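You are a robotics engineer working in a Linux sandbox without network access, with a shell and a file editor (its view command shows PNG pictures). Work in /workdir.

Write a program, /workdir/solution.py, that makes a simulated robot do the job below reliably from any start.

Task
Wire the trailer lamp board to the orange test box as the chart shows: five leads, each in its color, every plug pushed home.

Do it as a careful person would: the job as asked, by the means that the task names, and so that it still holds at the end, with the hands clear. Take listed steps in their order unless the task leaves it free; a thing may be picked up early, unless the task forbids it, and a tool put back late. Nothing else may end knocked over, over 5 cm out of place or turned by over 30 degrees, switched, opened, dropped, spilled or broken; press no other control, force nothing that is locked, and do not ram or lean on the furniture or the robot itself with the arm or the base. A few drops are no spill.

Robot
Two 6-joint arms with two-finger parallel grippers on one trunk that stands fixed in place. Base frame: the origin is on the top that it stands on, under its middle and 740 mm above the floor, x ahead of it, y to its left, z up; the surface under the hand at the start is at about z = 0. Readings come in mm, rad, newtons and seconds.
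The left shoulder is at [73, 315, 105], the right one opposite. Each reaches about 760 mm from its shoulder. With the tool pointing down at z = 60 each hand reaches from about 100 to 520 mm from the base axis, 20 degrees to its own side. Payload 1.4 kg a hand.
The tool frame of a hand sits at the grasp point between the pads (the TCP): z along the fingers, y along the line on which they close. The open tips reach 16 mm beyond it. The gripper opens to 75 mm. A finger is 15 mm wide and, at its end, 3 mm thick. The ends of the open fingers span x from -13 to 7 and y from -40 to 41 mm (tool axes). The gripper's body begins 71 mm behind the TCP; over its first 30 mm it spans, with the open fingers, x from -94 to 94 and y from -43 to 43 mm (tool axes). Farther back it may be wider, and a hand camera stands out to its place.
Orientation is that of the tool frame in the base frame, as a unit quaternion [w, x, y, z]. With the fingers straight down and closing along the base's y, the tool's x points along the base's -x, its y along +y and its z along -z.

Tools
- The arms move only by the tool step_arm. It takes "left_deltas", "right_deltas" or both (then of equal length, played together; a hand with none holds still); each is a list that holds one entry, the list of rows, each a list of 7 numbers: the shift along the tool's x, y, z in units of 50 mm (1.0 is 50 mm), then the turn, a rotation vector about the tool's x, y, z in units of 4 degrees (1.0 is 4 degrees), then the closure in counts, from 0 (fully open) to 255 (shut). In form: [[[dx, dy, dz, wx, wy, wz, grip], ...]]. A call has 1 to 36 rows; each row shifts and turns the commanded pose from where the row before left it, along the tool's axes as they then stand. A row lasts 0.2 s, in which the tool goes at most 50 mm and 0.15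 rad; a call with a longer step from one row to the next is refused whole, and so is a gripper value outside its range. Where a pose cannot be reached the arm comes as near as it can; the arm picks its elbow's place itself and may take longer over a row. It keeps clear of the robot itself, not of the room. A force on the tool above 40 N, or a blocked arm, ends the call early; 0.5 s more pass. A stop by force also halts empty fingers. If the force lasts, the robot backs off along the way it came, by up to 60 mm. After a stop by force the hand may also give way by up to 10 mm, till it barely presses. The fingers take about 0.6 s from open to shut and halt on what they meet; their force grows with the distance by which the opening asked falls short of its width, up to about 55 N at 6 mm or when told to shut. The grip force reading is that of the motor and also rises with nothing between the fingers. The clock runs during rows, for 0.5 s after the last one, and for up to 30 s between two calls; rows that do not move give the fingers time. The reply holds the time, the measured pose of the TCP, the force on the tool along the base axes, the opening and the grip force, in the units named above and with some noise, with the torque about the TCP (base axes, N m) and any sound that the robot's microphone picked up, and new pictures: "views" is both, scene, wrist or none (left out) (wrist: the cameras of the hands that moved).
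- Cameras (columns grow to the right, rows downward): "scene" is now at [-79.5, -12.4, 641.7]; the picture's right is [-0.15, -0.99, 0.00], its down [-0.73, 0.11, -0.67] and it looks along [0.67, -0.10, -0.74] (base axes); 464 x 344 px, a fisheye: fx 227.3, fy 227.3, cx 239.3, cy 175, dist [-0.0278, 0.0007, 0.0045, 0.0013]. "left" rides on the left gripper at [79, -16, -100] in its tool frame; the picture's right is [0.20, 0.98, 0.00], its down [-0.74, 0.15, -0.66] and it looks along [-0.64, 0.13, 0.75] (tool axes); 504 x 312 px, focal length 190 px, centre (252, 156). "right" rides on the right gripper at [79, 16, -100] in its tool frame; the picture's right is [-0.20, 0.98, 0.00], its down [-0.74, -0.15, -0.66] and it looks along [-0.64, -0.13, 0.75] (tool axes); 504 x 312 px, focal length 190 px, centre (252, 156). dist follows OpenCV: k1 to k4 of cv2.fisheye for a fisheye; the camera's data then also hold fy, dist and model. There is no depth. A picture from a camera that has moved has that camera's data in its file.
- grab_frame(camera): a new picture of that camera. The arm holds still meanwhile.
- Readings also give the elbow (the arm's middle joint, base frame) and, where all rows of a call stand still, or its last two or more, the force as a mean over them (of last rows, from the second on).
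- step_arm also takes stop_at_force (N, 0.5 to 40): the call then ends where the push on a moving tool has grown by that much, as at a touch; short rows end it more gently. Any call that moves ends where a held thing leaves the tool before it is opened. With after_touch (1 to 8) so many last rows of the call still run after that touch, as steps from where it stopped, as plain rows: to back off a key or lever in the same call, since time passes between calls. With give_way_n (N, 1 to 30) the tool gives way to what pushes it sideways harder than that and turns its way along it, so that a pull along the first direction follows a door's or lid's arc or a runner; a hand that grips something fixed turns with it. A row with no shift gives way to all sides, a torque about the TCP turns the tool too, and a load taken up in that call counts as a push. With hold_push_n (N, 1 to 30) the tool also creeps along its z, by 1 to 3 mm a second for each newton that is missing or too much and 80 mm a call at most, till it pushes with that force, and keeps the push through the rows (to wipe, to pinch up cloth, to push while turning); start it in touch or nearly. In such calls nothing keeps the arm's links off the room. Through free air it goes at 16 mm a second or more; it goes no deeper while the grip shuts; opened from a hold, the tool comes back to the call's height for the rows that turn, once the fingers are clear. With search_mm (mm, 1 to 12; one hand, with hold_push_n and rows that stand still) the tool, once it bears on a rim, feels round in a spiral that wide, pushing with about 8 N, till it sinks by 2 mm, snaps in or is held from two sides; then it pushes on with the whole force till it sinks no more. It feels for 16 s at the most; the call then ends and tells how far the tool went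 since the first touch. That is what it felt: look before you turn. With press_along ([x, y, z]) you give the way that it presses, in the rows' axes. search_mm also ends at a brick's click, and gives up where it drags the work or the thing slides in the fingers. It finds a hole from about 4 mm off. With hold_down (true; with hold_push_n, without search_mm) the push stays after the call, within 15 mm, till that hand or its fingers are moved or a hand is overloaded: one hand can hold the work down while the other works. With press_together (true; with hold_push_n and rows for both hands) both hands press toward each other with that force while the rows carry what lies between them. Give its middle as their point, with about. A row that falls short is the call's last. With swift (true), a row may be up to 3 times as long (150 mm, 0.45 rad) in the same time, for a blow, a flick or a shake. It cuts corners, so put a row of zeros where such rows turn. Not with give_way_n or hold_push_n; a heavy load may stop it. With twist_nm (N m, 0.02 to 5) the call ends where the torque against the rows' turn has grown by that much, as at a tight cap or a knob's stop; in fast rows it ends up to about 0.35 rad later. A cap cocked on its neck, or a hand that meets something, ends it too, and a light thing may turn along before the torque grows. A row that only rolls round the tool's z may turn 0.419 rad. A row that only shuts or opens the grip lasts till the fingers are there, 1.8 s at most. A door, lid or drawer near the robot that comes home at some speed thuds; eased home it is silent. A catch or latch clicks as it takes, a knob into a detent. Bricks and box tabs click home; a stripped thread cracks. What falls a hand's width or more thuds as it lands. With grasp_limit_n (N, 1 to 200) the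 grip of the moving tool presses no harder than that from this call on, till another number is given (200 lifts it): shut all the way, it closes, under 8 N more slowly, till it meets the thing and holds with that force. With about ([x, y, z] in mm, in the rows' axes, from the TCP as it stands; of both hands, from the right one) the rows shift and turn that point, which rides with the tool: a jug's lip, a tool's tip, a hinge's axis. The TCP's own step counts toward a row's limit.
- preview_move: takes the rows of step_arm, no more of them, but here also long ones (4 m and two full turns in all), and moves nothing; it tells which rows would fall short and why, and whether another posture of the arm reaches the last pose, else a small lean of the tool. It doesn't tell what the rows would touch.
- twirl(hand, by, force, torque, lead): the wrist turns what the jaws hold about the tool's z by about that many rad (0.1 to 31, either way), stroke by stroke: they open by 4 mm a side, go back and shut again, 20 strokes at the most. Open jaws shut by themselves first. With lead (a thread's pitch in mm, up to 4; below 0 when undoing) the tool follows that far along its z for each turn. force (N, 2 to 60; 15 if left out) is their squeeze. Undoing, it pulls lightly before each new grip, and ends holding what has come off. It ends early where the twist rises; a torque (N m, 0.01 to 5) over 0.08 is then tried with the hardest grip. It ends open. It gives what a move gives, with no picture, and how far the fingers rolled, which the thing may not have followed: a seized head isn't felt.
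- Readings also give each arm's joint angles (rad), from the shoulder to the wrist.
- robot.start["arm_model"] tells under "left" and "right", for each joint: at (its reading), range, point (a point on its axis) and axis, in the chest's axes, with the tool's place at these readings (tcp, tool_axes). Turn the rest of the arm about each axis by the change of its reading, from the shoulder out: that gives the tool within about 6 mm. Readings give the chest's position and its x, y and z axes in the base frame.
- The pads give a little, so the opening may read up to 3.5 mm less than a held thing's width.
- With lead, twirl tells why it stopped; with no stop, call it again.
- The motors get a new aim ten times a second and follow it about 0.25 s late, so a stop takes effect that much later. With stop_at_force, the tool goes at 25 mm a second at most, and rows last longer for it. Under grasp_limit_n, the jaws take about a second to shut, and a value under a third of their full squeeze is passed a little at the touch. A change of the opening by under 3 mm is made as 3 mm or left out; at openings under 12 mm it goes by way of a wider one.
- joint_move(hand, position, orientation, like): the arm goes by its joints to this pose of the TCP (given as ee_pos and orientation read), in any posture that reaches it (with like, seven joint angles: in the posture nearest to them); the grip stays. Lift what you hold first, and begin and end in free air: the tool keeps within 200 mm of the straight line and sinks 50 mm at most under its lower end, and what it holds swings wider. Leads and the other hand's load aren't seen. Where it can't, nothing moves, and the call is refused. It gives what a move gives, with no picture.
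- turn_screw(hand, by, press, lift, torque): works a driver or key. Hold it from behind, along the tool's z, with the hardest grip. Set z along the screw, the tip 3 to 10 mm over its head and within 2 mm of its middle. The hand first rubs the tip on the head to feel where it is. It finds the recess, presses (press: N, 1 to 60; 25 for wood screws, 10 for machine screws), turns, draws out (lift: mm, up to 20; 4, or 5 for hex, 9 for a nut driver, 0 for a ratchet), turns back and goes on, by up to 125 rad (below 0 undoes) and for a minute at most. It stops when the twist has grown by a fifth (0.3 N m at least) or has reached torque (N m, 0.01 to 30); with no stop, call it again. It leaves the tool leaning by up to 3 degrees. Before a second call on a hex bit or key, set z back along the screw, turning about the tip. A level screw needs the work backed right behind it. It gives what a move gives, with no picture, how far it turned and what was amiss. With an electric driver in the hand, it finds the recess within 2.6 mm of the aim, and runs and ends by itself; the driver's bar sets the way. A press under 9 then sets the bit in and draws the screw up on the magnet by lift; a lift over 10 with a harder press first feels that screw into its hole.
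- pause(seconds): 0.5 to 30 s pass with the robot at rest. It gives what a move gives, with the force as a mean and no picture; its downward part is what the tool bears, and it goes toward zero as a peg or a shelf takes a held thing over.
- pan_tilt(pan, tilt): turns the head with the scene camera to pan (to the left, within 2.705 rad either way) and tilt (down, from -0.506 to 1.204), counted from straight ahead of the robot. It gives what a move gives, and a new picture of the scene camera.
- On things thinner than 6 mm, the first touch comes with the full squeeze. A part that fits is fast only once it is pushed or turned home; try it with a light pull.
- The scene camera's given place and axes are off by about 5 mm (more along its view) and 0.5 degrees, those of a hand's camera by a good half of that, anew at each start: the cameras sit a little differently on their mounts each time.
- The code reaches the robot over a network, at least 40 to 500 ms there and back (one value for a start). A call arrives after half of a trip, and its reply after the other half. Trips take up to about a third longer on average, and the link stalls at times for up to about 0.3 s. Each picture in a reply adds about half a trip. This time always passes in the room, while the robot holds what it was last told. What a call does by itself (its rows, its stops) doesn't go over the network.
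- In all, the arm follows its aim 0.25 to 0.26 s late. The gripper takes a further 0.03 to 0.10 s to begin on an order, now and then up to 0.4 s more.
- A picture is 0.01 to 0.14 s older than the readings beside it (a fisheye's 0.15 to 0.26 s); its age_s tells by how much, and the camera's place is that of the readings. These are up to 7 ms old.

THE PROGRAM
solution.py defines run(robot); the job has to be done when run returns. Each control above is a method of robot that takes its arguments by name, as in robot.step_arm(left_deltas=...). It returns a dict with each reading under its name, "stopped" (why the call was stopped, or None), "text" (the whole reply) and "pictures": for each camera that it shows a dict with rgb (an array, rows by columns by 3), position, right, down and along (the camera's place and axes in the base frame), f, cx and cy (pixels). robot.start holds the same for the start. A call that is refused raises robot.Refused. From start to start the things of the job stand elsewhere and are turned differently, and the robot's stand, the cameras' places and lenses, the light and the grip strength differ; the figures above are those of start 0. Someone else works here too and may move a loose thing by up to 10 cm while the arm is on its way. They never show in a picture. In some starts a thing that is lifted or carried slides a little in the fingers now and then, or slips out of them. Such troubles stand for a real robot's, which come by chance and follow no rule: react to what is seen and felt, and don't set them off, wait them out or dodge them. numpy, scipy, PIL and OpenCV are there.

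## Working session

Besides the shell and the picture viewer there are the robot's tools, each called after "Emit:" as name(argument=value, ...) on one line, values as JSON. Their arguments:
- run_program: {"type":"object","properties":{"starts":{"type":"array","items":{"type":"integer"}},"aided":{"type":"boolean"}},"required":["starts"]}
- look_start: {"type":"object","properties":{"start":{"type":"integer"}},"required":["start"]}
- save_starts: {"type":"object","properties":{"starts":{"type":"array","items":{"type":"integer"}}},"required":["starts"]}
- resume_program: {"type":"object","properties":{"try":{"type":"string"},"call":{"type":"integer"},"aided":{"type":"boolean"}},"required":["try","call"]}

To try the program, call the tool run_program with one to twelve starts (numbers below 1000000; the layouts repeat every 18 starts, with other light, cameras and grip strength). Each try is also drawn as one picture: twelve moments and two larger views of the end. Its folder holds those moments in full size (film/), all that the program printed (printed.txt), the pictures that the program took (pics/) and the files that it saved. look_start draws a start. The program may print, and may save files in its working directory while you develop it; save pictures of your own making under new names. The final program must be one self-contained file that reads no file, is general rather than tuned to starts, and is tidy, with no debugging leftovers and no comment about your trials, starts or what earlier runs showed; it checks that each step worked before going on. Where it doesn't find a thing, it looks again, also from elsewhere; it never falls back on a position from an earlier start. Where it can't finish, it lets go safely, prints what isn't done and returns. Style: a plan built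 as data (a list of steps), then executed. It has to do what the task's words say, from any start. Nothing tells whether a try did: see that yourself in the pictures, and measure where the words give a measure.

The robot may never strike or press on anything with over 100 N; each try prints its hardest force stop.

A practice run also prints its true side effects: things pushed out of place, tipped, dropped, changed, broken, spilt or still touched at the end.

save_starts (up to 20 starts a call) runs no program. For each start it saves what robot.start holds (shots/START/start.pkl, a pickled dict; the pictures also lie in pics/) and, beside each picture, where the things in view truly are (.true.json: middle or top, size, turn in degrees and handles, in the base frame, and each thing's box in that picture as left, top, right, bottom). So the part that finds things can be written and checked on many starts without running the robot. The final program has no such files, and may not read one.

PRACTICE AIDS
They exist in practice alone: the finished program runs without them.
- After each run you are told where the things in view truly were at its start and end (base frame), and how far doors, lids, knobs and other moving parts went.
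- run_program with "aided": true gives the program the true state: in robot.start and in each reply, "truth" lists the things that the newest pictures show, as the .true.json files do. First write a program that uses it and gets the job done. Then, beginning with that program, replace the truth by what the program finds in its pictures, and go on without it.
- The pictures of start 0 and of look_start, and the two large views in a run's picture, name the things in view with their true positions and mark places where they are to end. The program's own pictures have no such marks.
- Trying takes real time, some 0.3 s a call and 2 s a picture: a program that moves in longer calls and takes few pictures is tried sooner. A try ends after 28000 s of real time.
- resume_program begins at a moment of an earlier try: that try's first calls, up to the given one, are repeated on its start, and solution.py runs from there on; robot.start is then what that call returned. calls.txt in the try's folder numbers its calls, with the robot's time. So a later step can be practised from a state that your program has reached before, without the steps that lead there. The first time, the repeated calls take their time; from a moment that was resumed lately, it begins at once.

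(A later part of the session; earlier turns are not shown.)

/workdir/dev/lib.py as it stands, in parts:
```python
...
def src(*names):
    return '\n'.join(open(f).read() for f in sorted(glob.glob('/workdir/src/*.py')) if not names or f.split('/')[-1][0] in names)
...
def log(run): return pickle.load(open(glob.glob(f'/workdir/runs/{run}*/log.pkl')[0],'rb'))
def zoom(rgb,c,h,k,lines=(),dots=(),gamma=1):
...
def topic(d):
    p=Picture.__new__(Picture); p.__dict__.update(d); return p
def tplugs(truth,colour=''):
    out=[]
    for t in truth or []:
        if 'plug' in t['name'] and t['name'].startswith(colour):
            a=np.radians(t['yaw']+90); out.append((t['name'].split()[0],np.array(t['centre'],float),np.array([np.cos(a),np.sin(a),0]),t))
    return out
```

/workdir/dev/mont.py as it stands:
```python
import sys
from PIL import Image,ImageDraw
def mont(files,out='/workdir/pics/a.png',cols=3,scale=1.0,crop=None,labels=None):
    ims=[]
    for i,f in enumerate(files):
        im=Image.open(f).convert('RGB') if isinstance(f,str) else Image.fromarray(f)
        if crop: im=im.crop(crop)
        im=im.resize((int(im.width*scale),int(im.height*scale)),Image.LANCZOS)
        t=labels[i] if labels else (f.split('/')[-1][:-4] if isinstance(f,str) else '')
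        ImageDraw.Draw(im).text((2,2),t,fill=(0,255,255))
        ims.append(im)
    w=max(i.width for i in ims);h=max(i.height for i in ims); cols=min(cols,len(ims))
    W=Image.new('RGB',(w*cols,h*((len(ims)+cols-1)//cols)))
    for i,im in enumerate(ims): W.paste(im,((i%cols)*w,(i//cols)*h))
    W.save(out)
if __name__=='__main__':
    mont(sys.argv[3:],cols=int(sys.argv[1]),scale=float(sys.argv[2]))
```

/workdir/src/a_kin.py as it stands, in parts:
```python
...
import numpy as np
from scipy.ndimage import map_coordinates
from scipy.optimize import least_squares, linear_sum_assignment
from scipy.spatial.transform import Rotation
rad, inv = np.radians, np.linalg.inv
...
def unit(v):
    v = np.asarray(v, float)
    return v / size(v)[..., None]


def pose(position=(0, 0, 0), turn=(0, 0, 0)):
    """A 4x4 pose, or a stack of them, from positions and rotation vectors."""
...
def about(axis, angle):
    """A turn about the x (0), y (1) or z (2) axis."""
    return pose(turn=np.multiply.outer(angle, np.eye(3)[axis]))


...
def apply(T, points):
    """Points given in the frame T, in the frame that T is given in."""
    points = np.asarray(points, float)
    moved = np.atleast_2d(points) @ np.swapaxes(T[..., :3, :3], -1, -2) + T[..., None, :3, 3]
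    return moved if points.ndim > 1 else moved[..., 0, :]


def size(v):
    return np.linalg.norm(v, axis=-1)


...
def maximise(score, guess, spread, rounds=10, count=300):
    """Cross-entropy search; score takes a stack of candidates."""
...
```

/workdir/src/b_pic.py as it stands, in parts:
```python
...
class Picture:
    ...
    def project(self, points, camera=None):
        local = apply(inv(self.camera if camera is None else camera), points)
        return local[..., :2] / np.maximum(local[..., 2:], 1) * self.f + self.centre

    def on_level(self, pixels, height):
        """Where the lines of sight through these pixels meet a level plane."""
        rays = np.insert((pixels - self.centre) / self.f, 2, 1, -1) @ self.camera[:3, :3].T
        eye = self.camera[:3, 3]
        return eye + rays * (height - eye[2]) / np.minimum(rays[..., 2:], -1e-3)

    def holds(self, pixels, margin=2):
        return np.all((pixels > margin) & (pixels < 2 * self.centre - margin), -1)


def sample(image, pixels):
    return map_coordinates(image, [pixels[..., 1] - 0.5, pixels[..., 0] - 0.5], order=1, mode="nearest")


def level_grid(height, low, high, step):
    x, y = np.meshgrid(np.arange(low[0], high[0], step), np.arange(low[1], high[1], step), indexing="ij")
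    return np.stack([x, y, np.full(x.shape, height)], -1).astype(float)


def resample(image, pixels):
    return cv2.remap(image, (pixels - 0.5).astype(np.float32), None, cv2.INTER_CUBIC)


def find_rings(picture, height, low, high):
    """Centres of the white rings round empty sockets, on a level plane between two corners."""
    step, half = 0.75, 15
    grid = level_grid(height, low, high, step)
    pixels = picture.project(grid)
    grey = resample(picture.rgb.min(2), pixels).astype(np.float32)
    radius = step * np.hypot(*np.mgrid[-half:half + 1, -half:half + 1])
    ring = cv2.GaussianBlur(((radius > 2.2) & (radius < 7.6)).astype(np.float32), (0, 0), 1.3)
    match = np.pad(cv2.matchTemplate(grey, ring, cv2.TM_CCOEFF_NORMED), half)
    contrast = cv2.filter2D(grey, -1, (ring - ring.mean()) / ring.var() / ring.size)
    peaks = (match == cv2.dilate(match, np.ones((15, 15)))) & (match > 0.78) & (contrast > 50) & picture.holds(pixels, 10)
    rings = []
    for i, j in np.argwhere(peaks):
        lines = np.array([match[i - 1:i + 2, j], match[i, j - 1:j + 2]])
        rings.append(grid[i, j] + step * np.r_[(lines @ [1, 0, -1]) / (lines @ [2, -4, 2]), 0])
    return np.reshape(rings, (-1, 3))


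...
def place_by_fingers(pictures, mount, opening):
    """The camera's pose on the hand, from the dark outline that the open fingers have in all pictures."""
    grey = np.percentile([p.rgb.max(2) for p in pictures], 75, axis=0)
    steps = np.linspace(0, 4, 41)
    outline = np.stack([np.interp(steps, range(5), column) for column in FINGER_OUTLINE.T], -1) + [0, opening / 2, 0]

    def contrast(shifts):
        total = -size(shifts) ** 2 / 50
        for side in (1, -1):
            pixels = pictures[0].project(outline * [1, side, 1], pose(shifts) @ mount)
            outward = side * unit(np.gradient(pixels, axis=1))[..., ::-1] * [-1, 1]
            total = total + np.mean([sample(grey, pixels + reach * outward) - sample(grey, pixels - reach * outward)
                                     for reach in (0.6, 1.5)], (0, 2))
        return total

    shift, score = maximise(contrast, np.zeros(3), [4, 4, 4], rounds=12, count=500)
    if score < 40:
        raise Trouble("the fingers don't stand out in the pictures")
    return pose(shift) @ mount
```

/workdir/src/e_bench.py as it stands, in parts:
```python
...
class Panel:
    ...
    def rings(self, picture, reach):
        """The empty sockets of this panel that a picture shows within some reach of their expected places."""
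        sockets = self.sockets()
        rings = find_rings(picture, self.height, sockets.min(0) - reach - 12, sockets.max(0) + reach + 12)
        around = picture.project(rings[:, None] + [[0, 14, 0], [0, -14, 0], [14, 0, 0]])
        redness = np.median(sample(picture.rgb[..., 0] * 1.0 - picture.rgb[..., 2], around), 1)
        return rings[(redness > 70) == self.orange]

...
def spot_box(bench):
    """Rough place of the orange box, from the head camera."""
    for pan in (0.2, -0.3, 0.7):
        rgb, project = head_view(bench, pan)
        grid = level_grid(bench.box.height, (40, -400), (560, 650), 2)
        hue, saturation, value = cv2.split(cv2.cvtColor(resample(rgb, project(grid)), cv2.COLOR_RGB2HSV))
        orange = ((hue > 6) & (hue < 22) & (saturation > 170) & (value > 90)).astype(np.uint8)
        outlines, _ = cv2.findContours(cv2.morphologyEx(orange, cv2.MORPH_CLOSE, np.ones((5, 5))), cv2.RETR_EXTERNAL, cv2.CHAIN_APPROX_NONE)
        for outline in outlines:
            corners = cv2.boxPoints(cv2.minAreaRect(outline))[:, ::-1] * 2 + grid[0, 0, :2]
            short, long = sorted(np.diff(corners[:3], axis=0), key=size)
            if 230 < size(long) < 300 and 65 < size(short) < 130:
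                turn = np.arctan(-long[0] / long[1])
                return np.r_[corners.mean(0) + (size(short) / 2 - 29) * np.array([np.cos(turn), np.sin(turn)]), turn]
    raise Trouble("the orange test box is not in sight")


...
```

View /workdir/pics/a.png

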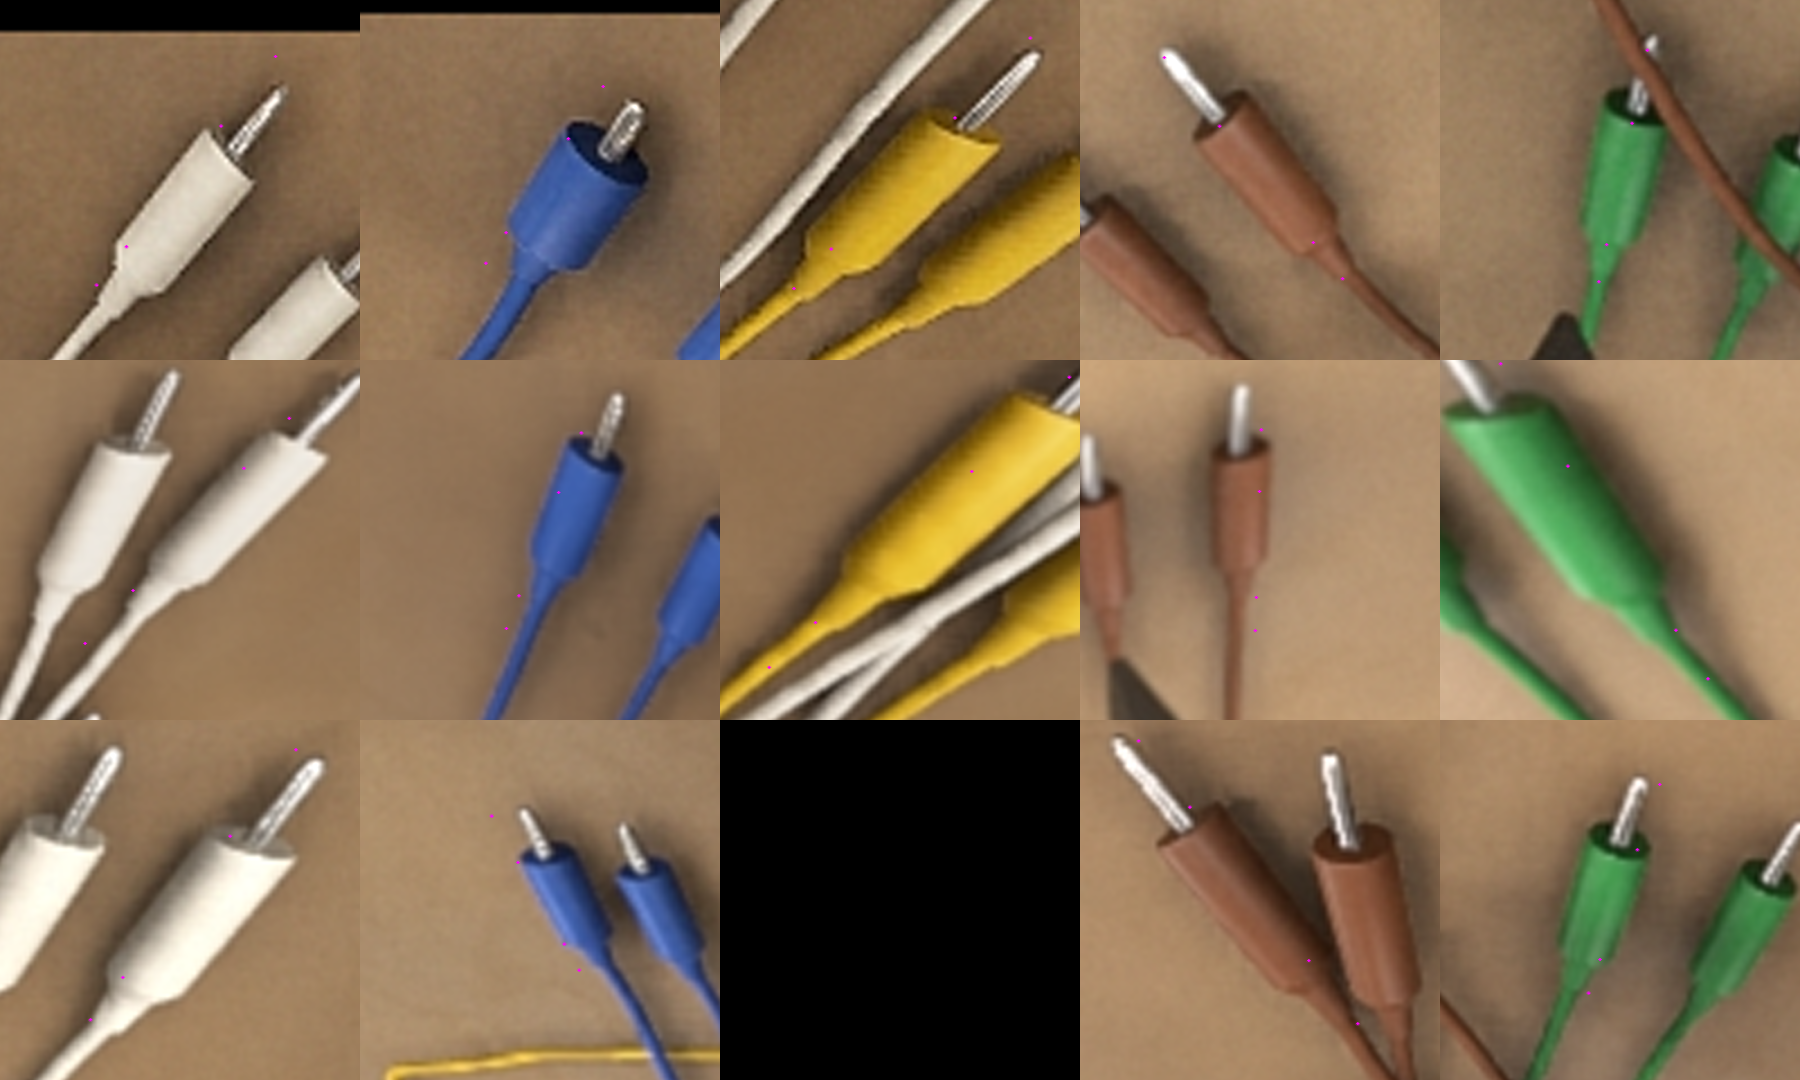

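```bash
cd /workdir && python - <<'E'
s=open('src/b_pic.py').read()
a=s.index('def sample'); b=s.index('def level_grid')
s=s[:a]+'''def sample(image, pixels):
    """The image's values at an array of places, given as rows by columns by two."""
    return cv2.remap(image.astype(np.float32, copy=False), (pixels - 0.5).astype(np.float32), None, cv2.INTER_CUBIC,
                     borderMode=cv2.BORDER_REPLICATE)


'''+s[b:]
a=s.index('def resample'); b=s.index('def find_rings'); s=s[:a]+s[b:]
s=s.replace("resample(picture.rgb.min(2), pixels).astype(np.float32)","sample(picture.rgb.min(2), pixels)").replace("75, axis=0)","75, axis=0).astype(np.float32)")
open('src/b_pic.py','w').write(s)
s=open('src/e_bench.py').read()
s=s.replace("cv2.cvtColor(resample(rgb, project(grid)), cv2.COLOR_RGB2HSV)","cv2.cvtColor(sample(rgb, project(grid)), cv2.COLOR_RGB2HSV)").replace("(hue > 6) & (hue < 22) & (saturation > 170)","(hue > 12) & (hue < 44) & (saturation > 0.67)")
s=s.replace("""        around = picture.project(rings[:, None]""","""        if not len(rings):
            return rings
        around = picture.project(rings[:, None]""")
open('src/e_bench.py','w').write(s)
s=open('src/a_kin.py').read().replace("from scipy.ndimage import map_coordinates\n","")
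open('src/a_kin.py','w').write(s)
E
cat > src/c_plug.py <<'E'


# ---------------------------------------------------------------- plugs
# A plug's frame lies in the middle of the sleeve's front face, with z along the pin.

SLEEVE, RADIUS, PIN = 28.0, 6.5, 14.0

# Log ratios red/green and blue/green against the bare table's, how far each may be off, and the least brightness.
COLOURS = {
    "white": ((-0.20, 0.23), (0.09, 0.13), 120),
    "brown": ((0.28, -0.03), (0.15, 0.20), 55),
    "yellow": ((-0.02, -1.05), (0.14, 0.60), 80),
    "green": ((-1.00, -0.35), (0.50, 0.40), 45),
    "blue": ((-0.70, 0.90), (0.45, 0.45), 55),
}


def chroma(rgb):
    logs = np.log(np.asarray(rgb, np.float32) + 4)
    return logs[..., [0, 2]] - logs[..., [1]]


def likeness(rgb, colour, table):
    """How much each pixel looks like a lead of this colour, from 0 to 1."""
    middle, spread, least = COLOURS[colour]
    smooth = cv2.GaussianBlur(rgb.astype(np.float32), (0, 0), 0.6)
    off = size((chroma(smooth) - table - middle) / spread)
    return (np.clip((smooth.max(2) - least) / 30 + 0.5, 0, 1) / (1 + off ** 4)).astype(np.float32)


def plug_edges():
    """Places on a plug's outline (along, across, toward the eye), their outward ways, weights and kinds."""
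    edges = []
    for side in (1, -1):
        edges += [(along, side * RADIUS, 0, 0, side, 1.0, 0) for along in np.linspace(-25, -1.5, 10)]
        edges += [(along, side * radius, 0, 0, side, 0.5, 0) for along, radius in ((-32, 3.3), (-35, 2.9))]
        edges += [(0, side * RADIUS * np.sin(a), RADIUS * np.cos(a), 1, 0, 1.0, 1) for a in (0.3, 0.55, 0.8, 1.05)]
        edges += [(-SLEEVE, side * 6.2 * np.sin(a), 6.2 * np.cos(a), -1, 0, 1.0, 2) for a in (0.85, 1.1)]
        edges += [(along, side * 1.9, 0, 0, side, 0.8, 3) for along in (4, 6.5, 9, 11.5)]
    edges.append((PIN, 0, 0, 1, 0, 2.5, 3))
    return np.array(edges)


EDGES = plug_edges()


class PlugSight:
    """Scores poses of a plug of one colour against a picture."""

    def __init__(self, picture, colour, table):
        self.picture = picture
        rgb = picture.rgb.astype(np.float32)
        self.like = likeness(rgb, colour, table)
        metal = np.clip((rgb[..., 2] - 0.85 * np.exp(table[1] - table[0]) * rgb[..., 0] - 15) / 30, 0, 1)
        self.rgb, self.kinds = rgb, np.dstack([self.like, cv2.GaussianBlur(metal.astype(np.float32), (0, 0), 0.6)])

    def score(self, plugs, blur=1.0):
        along, across, toward, out_along, out_across, weight, kind = EDGES.T
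        local = inv(self.picture.camera) @ plugs
        front, axis = local[:, None, :3, 3], local[:, None, :3, 2]
        side = unit(np.cross(axis, front))
        facing = np.sign(-(axis * front).sum(-1))
        toward = toward * np.where(kind == 2, facing, 1)
        points = front + along[:, None] * axis + across[:, None] * side + toward[..., None] * np.cross(axis, side)
        outward = out_along[:, None] * axis + out_across[:, None] * side
        pixels = self.picture.project(points, np.eye(4))
        way = self.picture.project(points + outward, np.eye(4)) - pixels
        scale = size(way)[..., None] + 1e-6
        way = blur * way / scale
        step = size(sample(self.rgb, pixels + 0.8 * way) - sample(self.rgb, pixels - 0.8 * way))
        depth = np.where(kind[:, None] == 3, np.minimum(1.5 * scale / blur, 2.0), np.minimum(3.5 * scale / blur, 2.0))
        inner, outer = sample(self.kinds, pixels - depth * way), sample(self.kinds, pixels + 2.0 * way)
        inner, outer = [np.where(kind == 3, values[..., 1], values[..., 0]) for values in (inner, outer)]
        belongs = inner * (1 - np.where(kind == 1, 0.3, 0.9) * outer) * self.picture.holds(pixels)
        return (belongs * (0.3 + np.log1p(step / 20)) / 1.5) @ weight / weight.sum()

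    def fit(self, guess, spread, pull=0.01):
        """The best pose near a guess; spread: shifts along and turns about the plug's x, y and z."""
        def poses(x):
            return guess @ pose(x[:, :3] * spread[:3], x[:, 3:] * spread[3:])

        x = np.zeros(6)
        for blur, width in ((2.0, 1.0), (1.0, 0.25)):
            x, _ = maximise(lambda x: self.score(poses(x), blur) - pull * size(x) ** 2, x, [width] * 6, rounds=7)
        best = poses(x[None])
        return best[0], self.score(best)[0]

    def lying(self, height=RADIUS):
        """All plugs that lie level at a height, each with its score."""
        picture = self.picture
        thick = cv2.distanceTransform((self.like > 0.4).astype(np.uint8), cv2.DIST_L2, 5)
        pixels = np.argwhere((thick == cv2.dilate(thick, np.ones((5, 5)))) & (thick > 1.9))[:, ::-1] + 0.5
        points = picture.on_level(pixels, height)
        radii = sample(thick, pixels[None])[0] * apply(inv(picture.camera), points)[:, 2] / picture.f if len(pixels) else np.zeros(0)
        found, tried = [], []
        for point in points[(radii > 3.3) & (radii < 13) & (size(points - picture.camera[:3, 3]) < 420)]:
            if any(size(point - other) < 9 for other in tried):
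                continue
            tried.append(point)
            heading, slide, shift = np.reshape(np.meshgrid(rad(np.arange(0, 360, 8)), np.arange(4, 25, 3), (-2, 0, 2)), (3, -1))
            starts = pose(point) @ about(2, heading) @ about(1, np.pi / 2) @ pose(np.c_[0 * slide, shift, slide])
            scores = self.score(starts, 2.0)
            if scores.max() > 0.25:
                plug, score = self.fit(starts[scores.argmax()], np.array([0, 2, 3, 0.12, 0, 0]), pull=0.002)
                found.append((score, plug))
        kept = []
        for score, plug in sorted(found, key=lambda item: -item[0]):
            if score > 0.4 and all(size(middle(plug) - middle(other)) > 11 for _, other in kept):
                kept.append((score, plug))
        return kept


def middle(plug):
    return apply(plug, [0, 0, -SLEEVE / 2])
E
cat >> dev/lib.py <<'E'
def plug_lines(p,P):
    l=inv(p.camera)@P; f,a=l[:3,3],l[:3,2]; s=unit(np.cross(a,f)); t=np.cross(a,s); ph=np.linspace(-np.pi/2,np.pi/2,12)[:,None]
    arc=6.5*(np.sin(ph)*s+np.cos(ph)*t); fc=np.sign(-a@f); rear=6.5*(np.sin(ph)*s+fc*np.cos(ph)*t)
    L=[np.vstack([f+arc,(f-28*a+rear)[::-1],f+arc[:1]]),np.array([f+2*s,f+2*s+14*a,f-2*s+14*a,f-2*s])]
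    return [p.project(x,np.eye(4)) for x in L]
def tablecol(pics):
    c=np.vstack([chroma(p.rgb[:100:3,::3]).reshape(-1,2) for p in pics]); return np.median(c,0)
E
cat > /tmp/t.py <<'E'
exec(open('/workdir/dev/lib.py').read()); exec(src())
import time
ims=[]; ST={}; t0=time.time()
for r in ('016_start0','016_start4','016_start7','016_start13'):
    D=log(r); PP=D['pics']; tb={s:tablecol([topic(d) for sd,d,*_ in PP if sd==s]) for s in ('left','right')}; print(r,tb)
    TT={(c,*x):(c,x,a) for _,_,tr,_,_ in PP for c,x,a,t in tplugs(tr)}.values(); E={}
    for side,d,truth,T,op in PP:
        p=topic(d)
        for c in COLOURS:
            S=PlugSight(p,c,tb[side])
            for sc,P in S.lying():
                m=apply(P,[0,0,-12]); n=min([t for t in TT if t[0]==c],key=lambda t:size(t[1]-m),default=None)
                if n is None or size(n[1]-m)>18: print('  false',c,round(sc,2),m); ims.append(zoom(p.rgb,p.project(m),30,4,plug_lines(p,P))); continue
                E.setdefault((c,*n[1][:2].astype(int).tolist()),[]).append(f"{sc:.2f}:{m[0]-n[1][0]:.1f},{m[1]-n[1][1]:.1f},{np.degrees(np.arcsin(np.cross(n[2],P[:3,2])[2])):.0f}")
                if np.random.rand()<.16: ims.append(zoom(p.rgb,p.project(m),30,4,plug_lines(p,P)))
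                px=sample(p.rgb,p.project(apply(P,[[0,0,-8],[0,0,-14],[0,0,-20]]))[None])[0].mean(0); ST.setdefault(c,[]).append([*(chroma(px)-tb[side]),px.max()])
    if r in('016_start0','016_start13'):
        for k in E: print('  ',k,*E[k])
for c in ST: print(c,np.mean(ST[c],0),np.std(ST[c],0),np.min(ST[c],0)[2])
print(time.time()-t0); mont(ims[:28],cols=7)
E
python /tmp/t.py
```

```text
016_start0 {'left': array([ 0.24, -0.31], dtype=float32), 'right': array([ 0.19, -0.26], dtype=float32)}
  false white 0.47 [313.54 748.93   6.5 ]
  false white 0.46 [305.1  730.39   6.5 ]
  false yellow 0.47 [371.14 539.55   6.5 ]
  false yellow 0.43 [336.78 532.77   6.5 ]
  false white 0.52 [430.06 654.62   6.5 ]
  false white 0.42 [199.67 743.08   6.5 ]
  false yellow 0.45 [357.46 538.33   6.5 ]
  false yellow 0.45 [334.32 532.15   6.5 ]
  false white 0.72 [468.88 237.12   6.5 ]
  false white 0.48 [368.87 164.81   6.5 ]
  false yellow 0.47 [342.1 529.9   6.5]
  false yellow 0.45 [360.57 535.46   6.5 ]
  false white 0.44 [507.3  247.84   6.5 ]
  false white 0.4 [478.44 247.1    6.5 ]
  false white 0.4 [519.88 248.26   6.5 ]
  false white 0.43 [ 254.56 -571.36    6.5 ]
  false white 0.71 [350.85 -76.59   6.5 ]
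  false white 0.65 [374.18 -84.02   6.5 ]
  false white 0.56 [397.24 -71.49   6.5 ]
  false white 0.68 [581.22 -60.26   6.5 ]
  false white 0.68 [587.53 -49.25   6.5 ]
  false white 0.54 [ 651.13 -342.71    6.5 ]
  false white 0.46 [ 464.74 -178.54    6.5 ]
   ('white', 206, 479) 1.36:5.3,6.5,0 1.42:0.5,5.0,-2 1.35:0.6,5.9,-1
   ('white', 215, 448) 1.36:5.4,6.4,0 1.51:0.4,4.7,-0 1.18:4.0,6.4,1
   ('yellow', 299, 521) 1.19:0.9,4.1,-1 1.43:1.5,4.6,-1 1.28:0.8,2.7,-1 1.11:-0.0,3.2,-1 1.03:0.8,3.2,-2
   ('yellow', 293, 551) 1.17:1.1,4.6,-1 1.26:1.4,5.2,-1 1.08:0.9,3.5,-2 0.81:0.4,3.6,-3
   ('blue', 416, 365) 0.89:-4.3,4.2,0 0.92:-2.8,4.6,0 0.88:-3.3,1.5,-0 0.82:-2.4,2.3,-0
   ('blue', 409, 333) 0.58:-4.1,5.5,-1 0.87:-2.1,5.8,0 0.79:-5.2,3.9,-0 0.61:-3.3,4.6,2
   ('brown', 223, -350) 0.83:-0.5,1.2,0 0.69:-1.0,0.2,2
   ('green', 367, -326) 0.69:-4.4,1.2,-1 0.70:-3.2,0.3,-2 0.54:-3.5,1.9,-1 0.65:-5.3,0.5,-3 0.69:-3.0,1.9,-1
   ('green', 382, -298) 0.59:-4.0,0.4,-2 0.60:-3.3,-0.4,-1 0.71:-3.6,1.2,-1 0.60:-6.0,0.1,-3 0.69:-3.7,1.9,-1
   ('brown', 213, -320) 0.79:-1.3,0.4,1
016_start4 {'left': array([ 0.21, -0.29], dtype=float32), 'right': array([ 0.22, -0.31], dtype=float32)}
  false white 0.87 [456.38 557.28   6.5 ]
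  false white 0.87 [424.74 570.11   6.5 ]
  false white 0.74 [356.93 570.25   6.5 ]
  false yellow 0.51 [453.76 567.77   6.5 ]
  false white 0.78 [463.1  553.65   6.5 ]
  false white 0.64 [423.01 563.68   6.5 ]
  false white 0.53 [423.64 221.52   6.5 ]
  false yellow 0.46 [393.04 579.34   6.5 ]
  false white 0.9 [348.03 565.78   6.5 ]
  false white 0.87 [432.01 563.65   6.5 ]
  false white 0.67 [329.72 697.59   6.5 ]
  false white 0.65 [339.12 701.46   6.5 ]
  false white 0.47 [192.03 714.05   6.5 ]
  false white 0.75 [419.5  -33.15   6.5 ]
  false white 0.67 [397.64 -22.94   6.5 ]
  false white 0.66 [420.75  57.65   6.5 ]
  false white 0.6 [392.94  53.79   6.5 ]
  false white 0.5 [302.27  45.01   6.5 ]
  false white 0.5 [ 394.08 -571.35    6.5 ]
  false white 0.52 [ 492.54 -556.17    6.5 ]
  false white 0.5 [418.81 -20.27   6.5 ]
016_start7 {'left': array([ 0.22, -0.29], dtype=float32), 'right': array([ 0.2 , -0.27], dtype=float32)}
  false white 1.02 [263.37 516.68   6.5 ]
  false white 0.78 [297.54 526.02   6.5 ]
  false yellow 0.54 [325.94 551.09   6.5 ]
  false yellow 0.53 [314.32 544.57   6.5 ]
  false yellow 0.48 [393.44 569.45   6.5 ]
  false white 0.88 [263.11 518.06   6.5 ]
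  false white 0.73 [299.1  527.82   6.5 ]
  false white 0.57 [239.77 498.41   6.5 ]
  false white 0.47 [423.58 649.89   6.5 ]
  false yellow 0.56 [325.65 551.58   6.5 ]
  false yellow 0.51 [398.55 570.65   6.5 ]
  false white 1.02 [260.69 518.36   6.5 ]
  false white 0.85 [308.21 530.18   6.5 ]
  false white 0.67 [548.38 170.83   6.5 ]
  false white 0.55 [351.11 167.97   6.5 ]
  false yellow 0.58 [307.08 541.18   6.5 ]
  false white 0.83 [316.12 533.8    6.5 ]
  false white 0.68 [397.14 540.35   6.5 ]
  false white 0.68 [318.25 530.17   6.5 ]
  false green 0.68 [ 434.2  -508.65    6.5 ]
  false green 0.57 [ 449.74 -516.42    6.5 ]
  false green 0.54 [ 477.49 -502.86    6.5 ]
  false white 0.43 [ 506.36 -553.24    6.5 ]
  false green 0.51 [ 486.06 -493.23    6.5 ]
  false green 0.46 [ 482.02 -507.23    6.5 ]
  false white 0.64 [352.61 -84.12   6.5 ]
  false white 0.62 [326.66 -81.98   6.5 ]
  false white 0.56 [ 372.07 -595.46    6.5 ]
  false white 0.73 [595.99 -85.15   6.5 ]
  false white 0.61 [584.29 -57.32   6.5 ]
  false white 0.6 [ 621.45 -419.22    6.5 ]
  false white 0.59 [582.32 -45.31   6.5 ]
  false white 0.51 [ 646.09 -375.31    6.5 ]
016_start13 {'left': array([ 0.21, -0.29], dtype=float32), 'right': array([ 0.22, -0.29], dtype=float32)}
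  false white 0.62 [399.87 573.82   6.5 ]
  false white 0.58 [419.38 219.73   6.5 ]
  false white 0.46 [400.32 221.76   6.5 ]
  false white 0.74 [419.71 -34.05   6.5 ]
  false white 0.62 [396.29 -25.87   6.5 ]
  false white 0.57 [395.95  59.42   6.5 ]
  false white 0.59 [ 391.75 -568.85    6.5 ]
  false white 0.79 [ 614.88 -147.4     6.5 ]
  false white 0.53 [419.91 -19.01   6.5 ]
  false white 0.53 [ 489.04 -551.59    6.5 ]
   ('white', 274, 538) 1.22:4.3,6.3,-0 0.84:11.4,11.8,15 1.30:2.5,6.3,0 1.61:-0.6,3.9,-1 1.35:-0.0,5.3,-1 1.23:-1.8,5.2,-0
   ('white', 291, 511) 1.12:4.3,5.7,-1 1.30:2.5,5.6,0 1.60:-0.7,3.1,-1 1.40:-0.1,4.3,0 1.38:-1.3,3.9,-1
   ('yellow', 476, 540) 1.03:-4.2,0.5,-4 1.02:-5.3,-1.9,-4 0.85:-5.3,-1.0,-5
   ('yellow', 491, 570) 0.96:-4.3,-0.2,-5 0.74:-5.1,0.2,-2 0.90:-4.8,-2.6,-3 0.70:-15.0,-5.5,64 0.58:-2.8,-2.5,-5
   ('blue', 494, 453) 0.81:-5.9,1.2,-1 0.87:-6.6,1.8,-1 0.85:-7.0,-1.1,1 0.83:-6.3,-0.1,-1
   ('blue', 511, 433) 0.52:-7.8,2.3,-2 0.74:-7.7,3.5,-1 0.63:-6.1,3.1,0
   ('brown', 348, -289) 0.73:3.4,-2.1,-2 0.77:0.9,-2.8,-0 0.73:1.0,-2.8,-4 0.63:4.7,-4.2,1 0.66:1.0,-3.3,-4
   ('green', 386, -246) 0.85:-4.4,-3.8,-1 0.82:-3.1,-4.2,-1 0.90:-3.9,-3.2,0 0.75:-5.1,-4.3,-2 0.84:-2.2,-3.3,-0
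   ('green', 397, -217) 0.83:-5.6,-4.6,-1 0.78:-3.2,-5.0,-3 0.90:-4.4,-4.1,-1 0.76:-4.6,-6.2,-3 0.78:-2.7,-4.1,-1
   ('brown', 344, -309) 0.80:-1.2,-3.2,-0 0.68:-1.6,-2.4,-3 0.53:-2.3,-2.5,-2 0.51:-0.6,-2.6,-3
white [ -0.18   0.23 227.13] [ 0.01  0.02 16.6 ] 194.1179
yellow [ -0.01  -0.87 210.2 ] [ 0.02  0.13 18.7 ] 172.2853
blue [ -0.54   0.81 154.33] [ 0.06  0.05 16.43] 108.00953
brown [  0.19   0.01 143.64] [ 0.03  0.03 16.74] 99.375496
green [ -0.78  -0.24 139.98] [ 0.12  0.07 20.89] 91.83008
42.93754482269287
```

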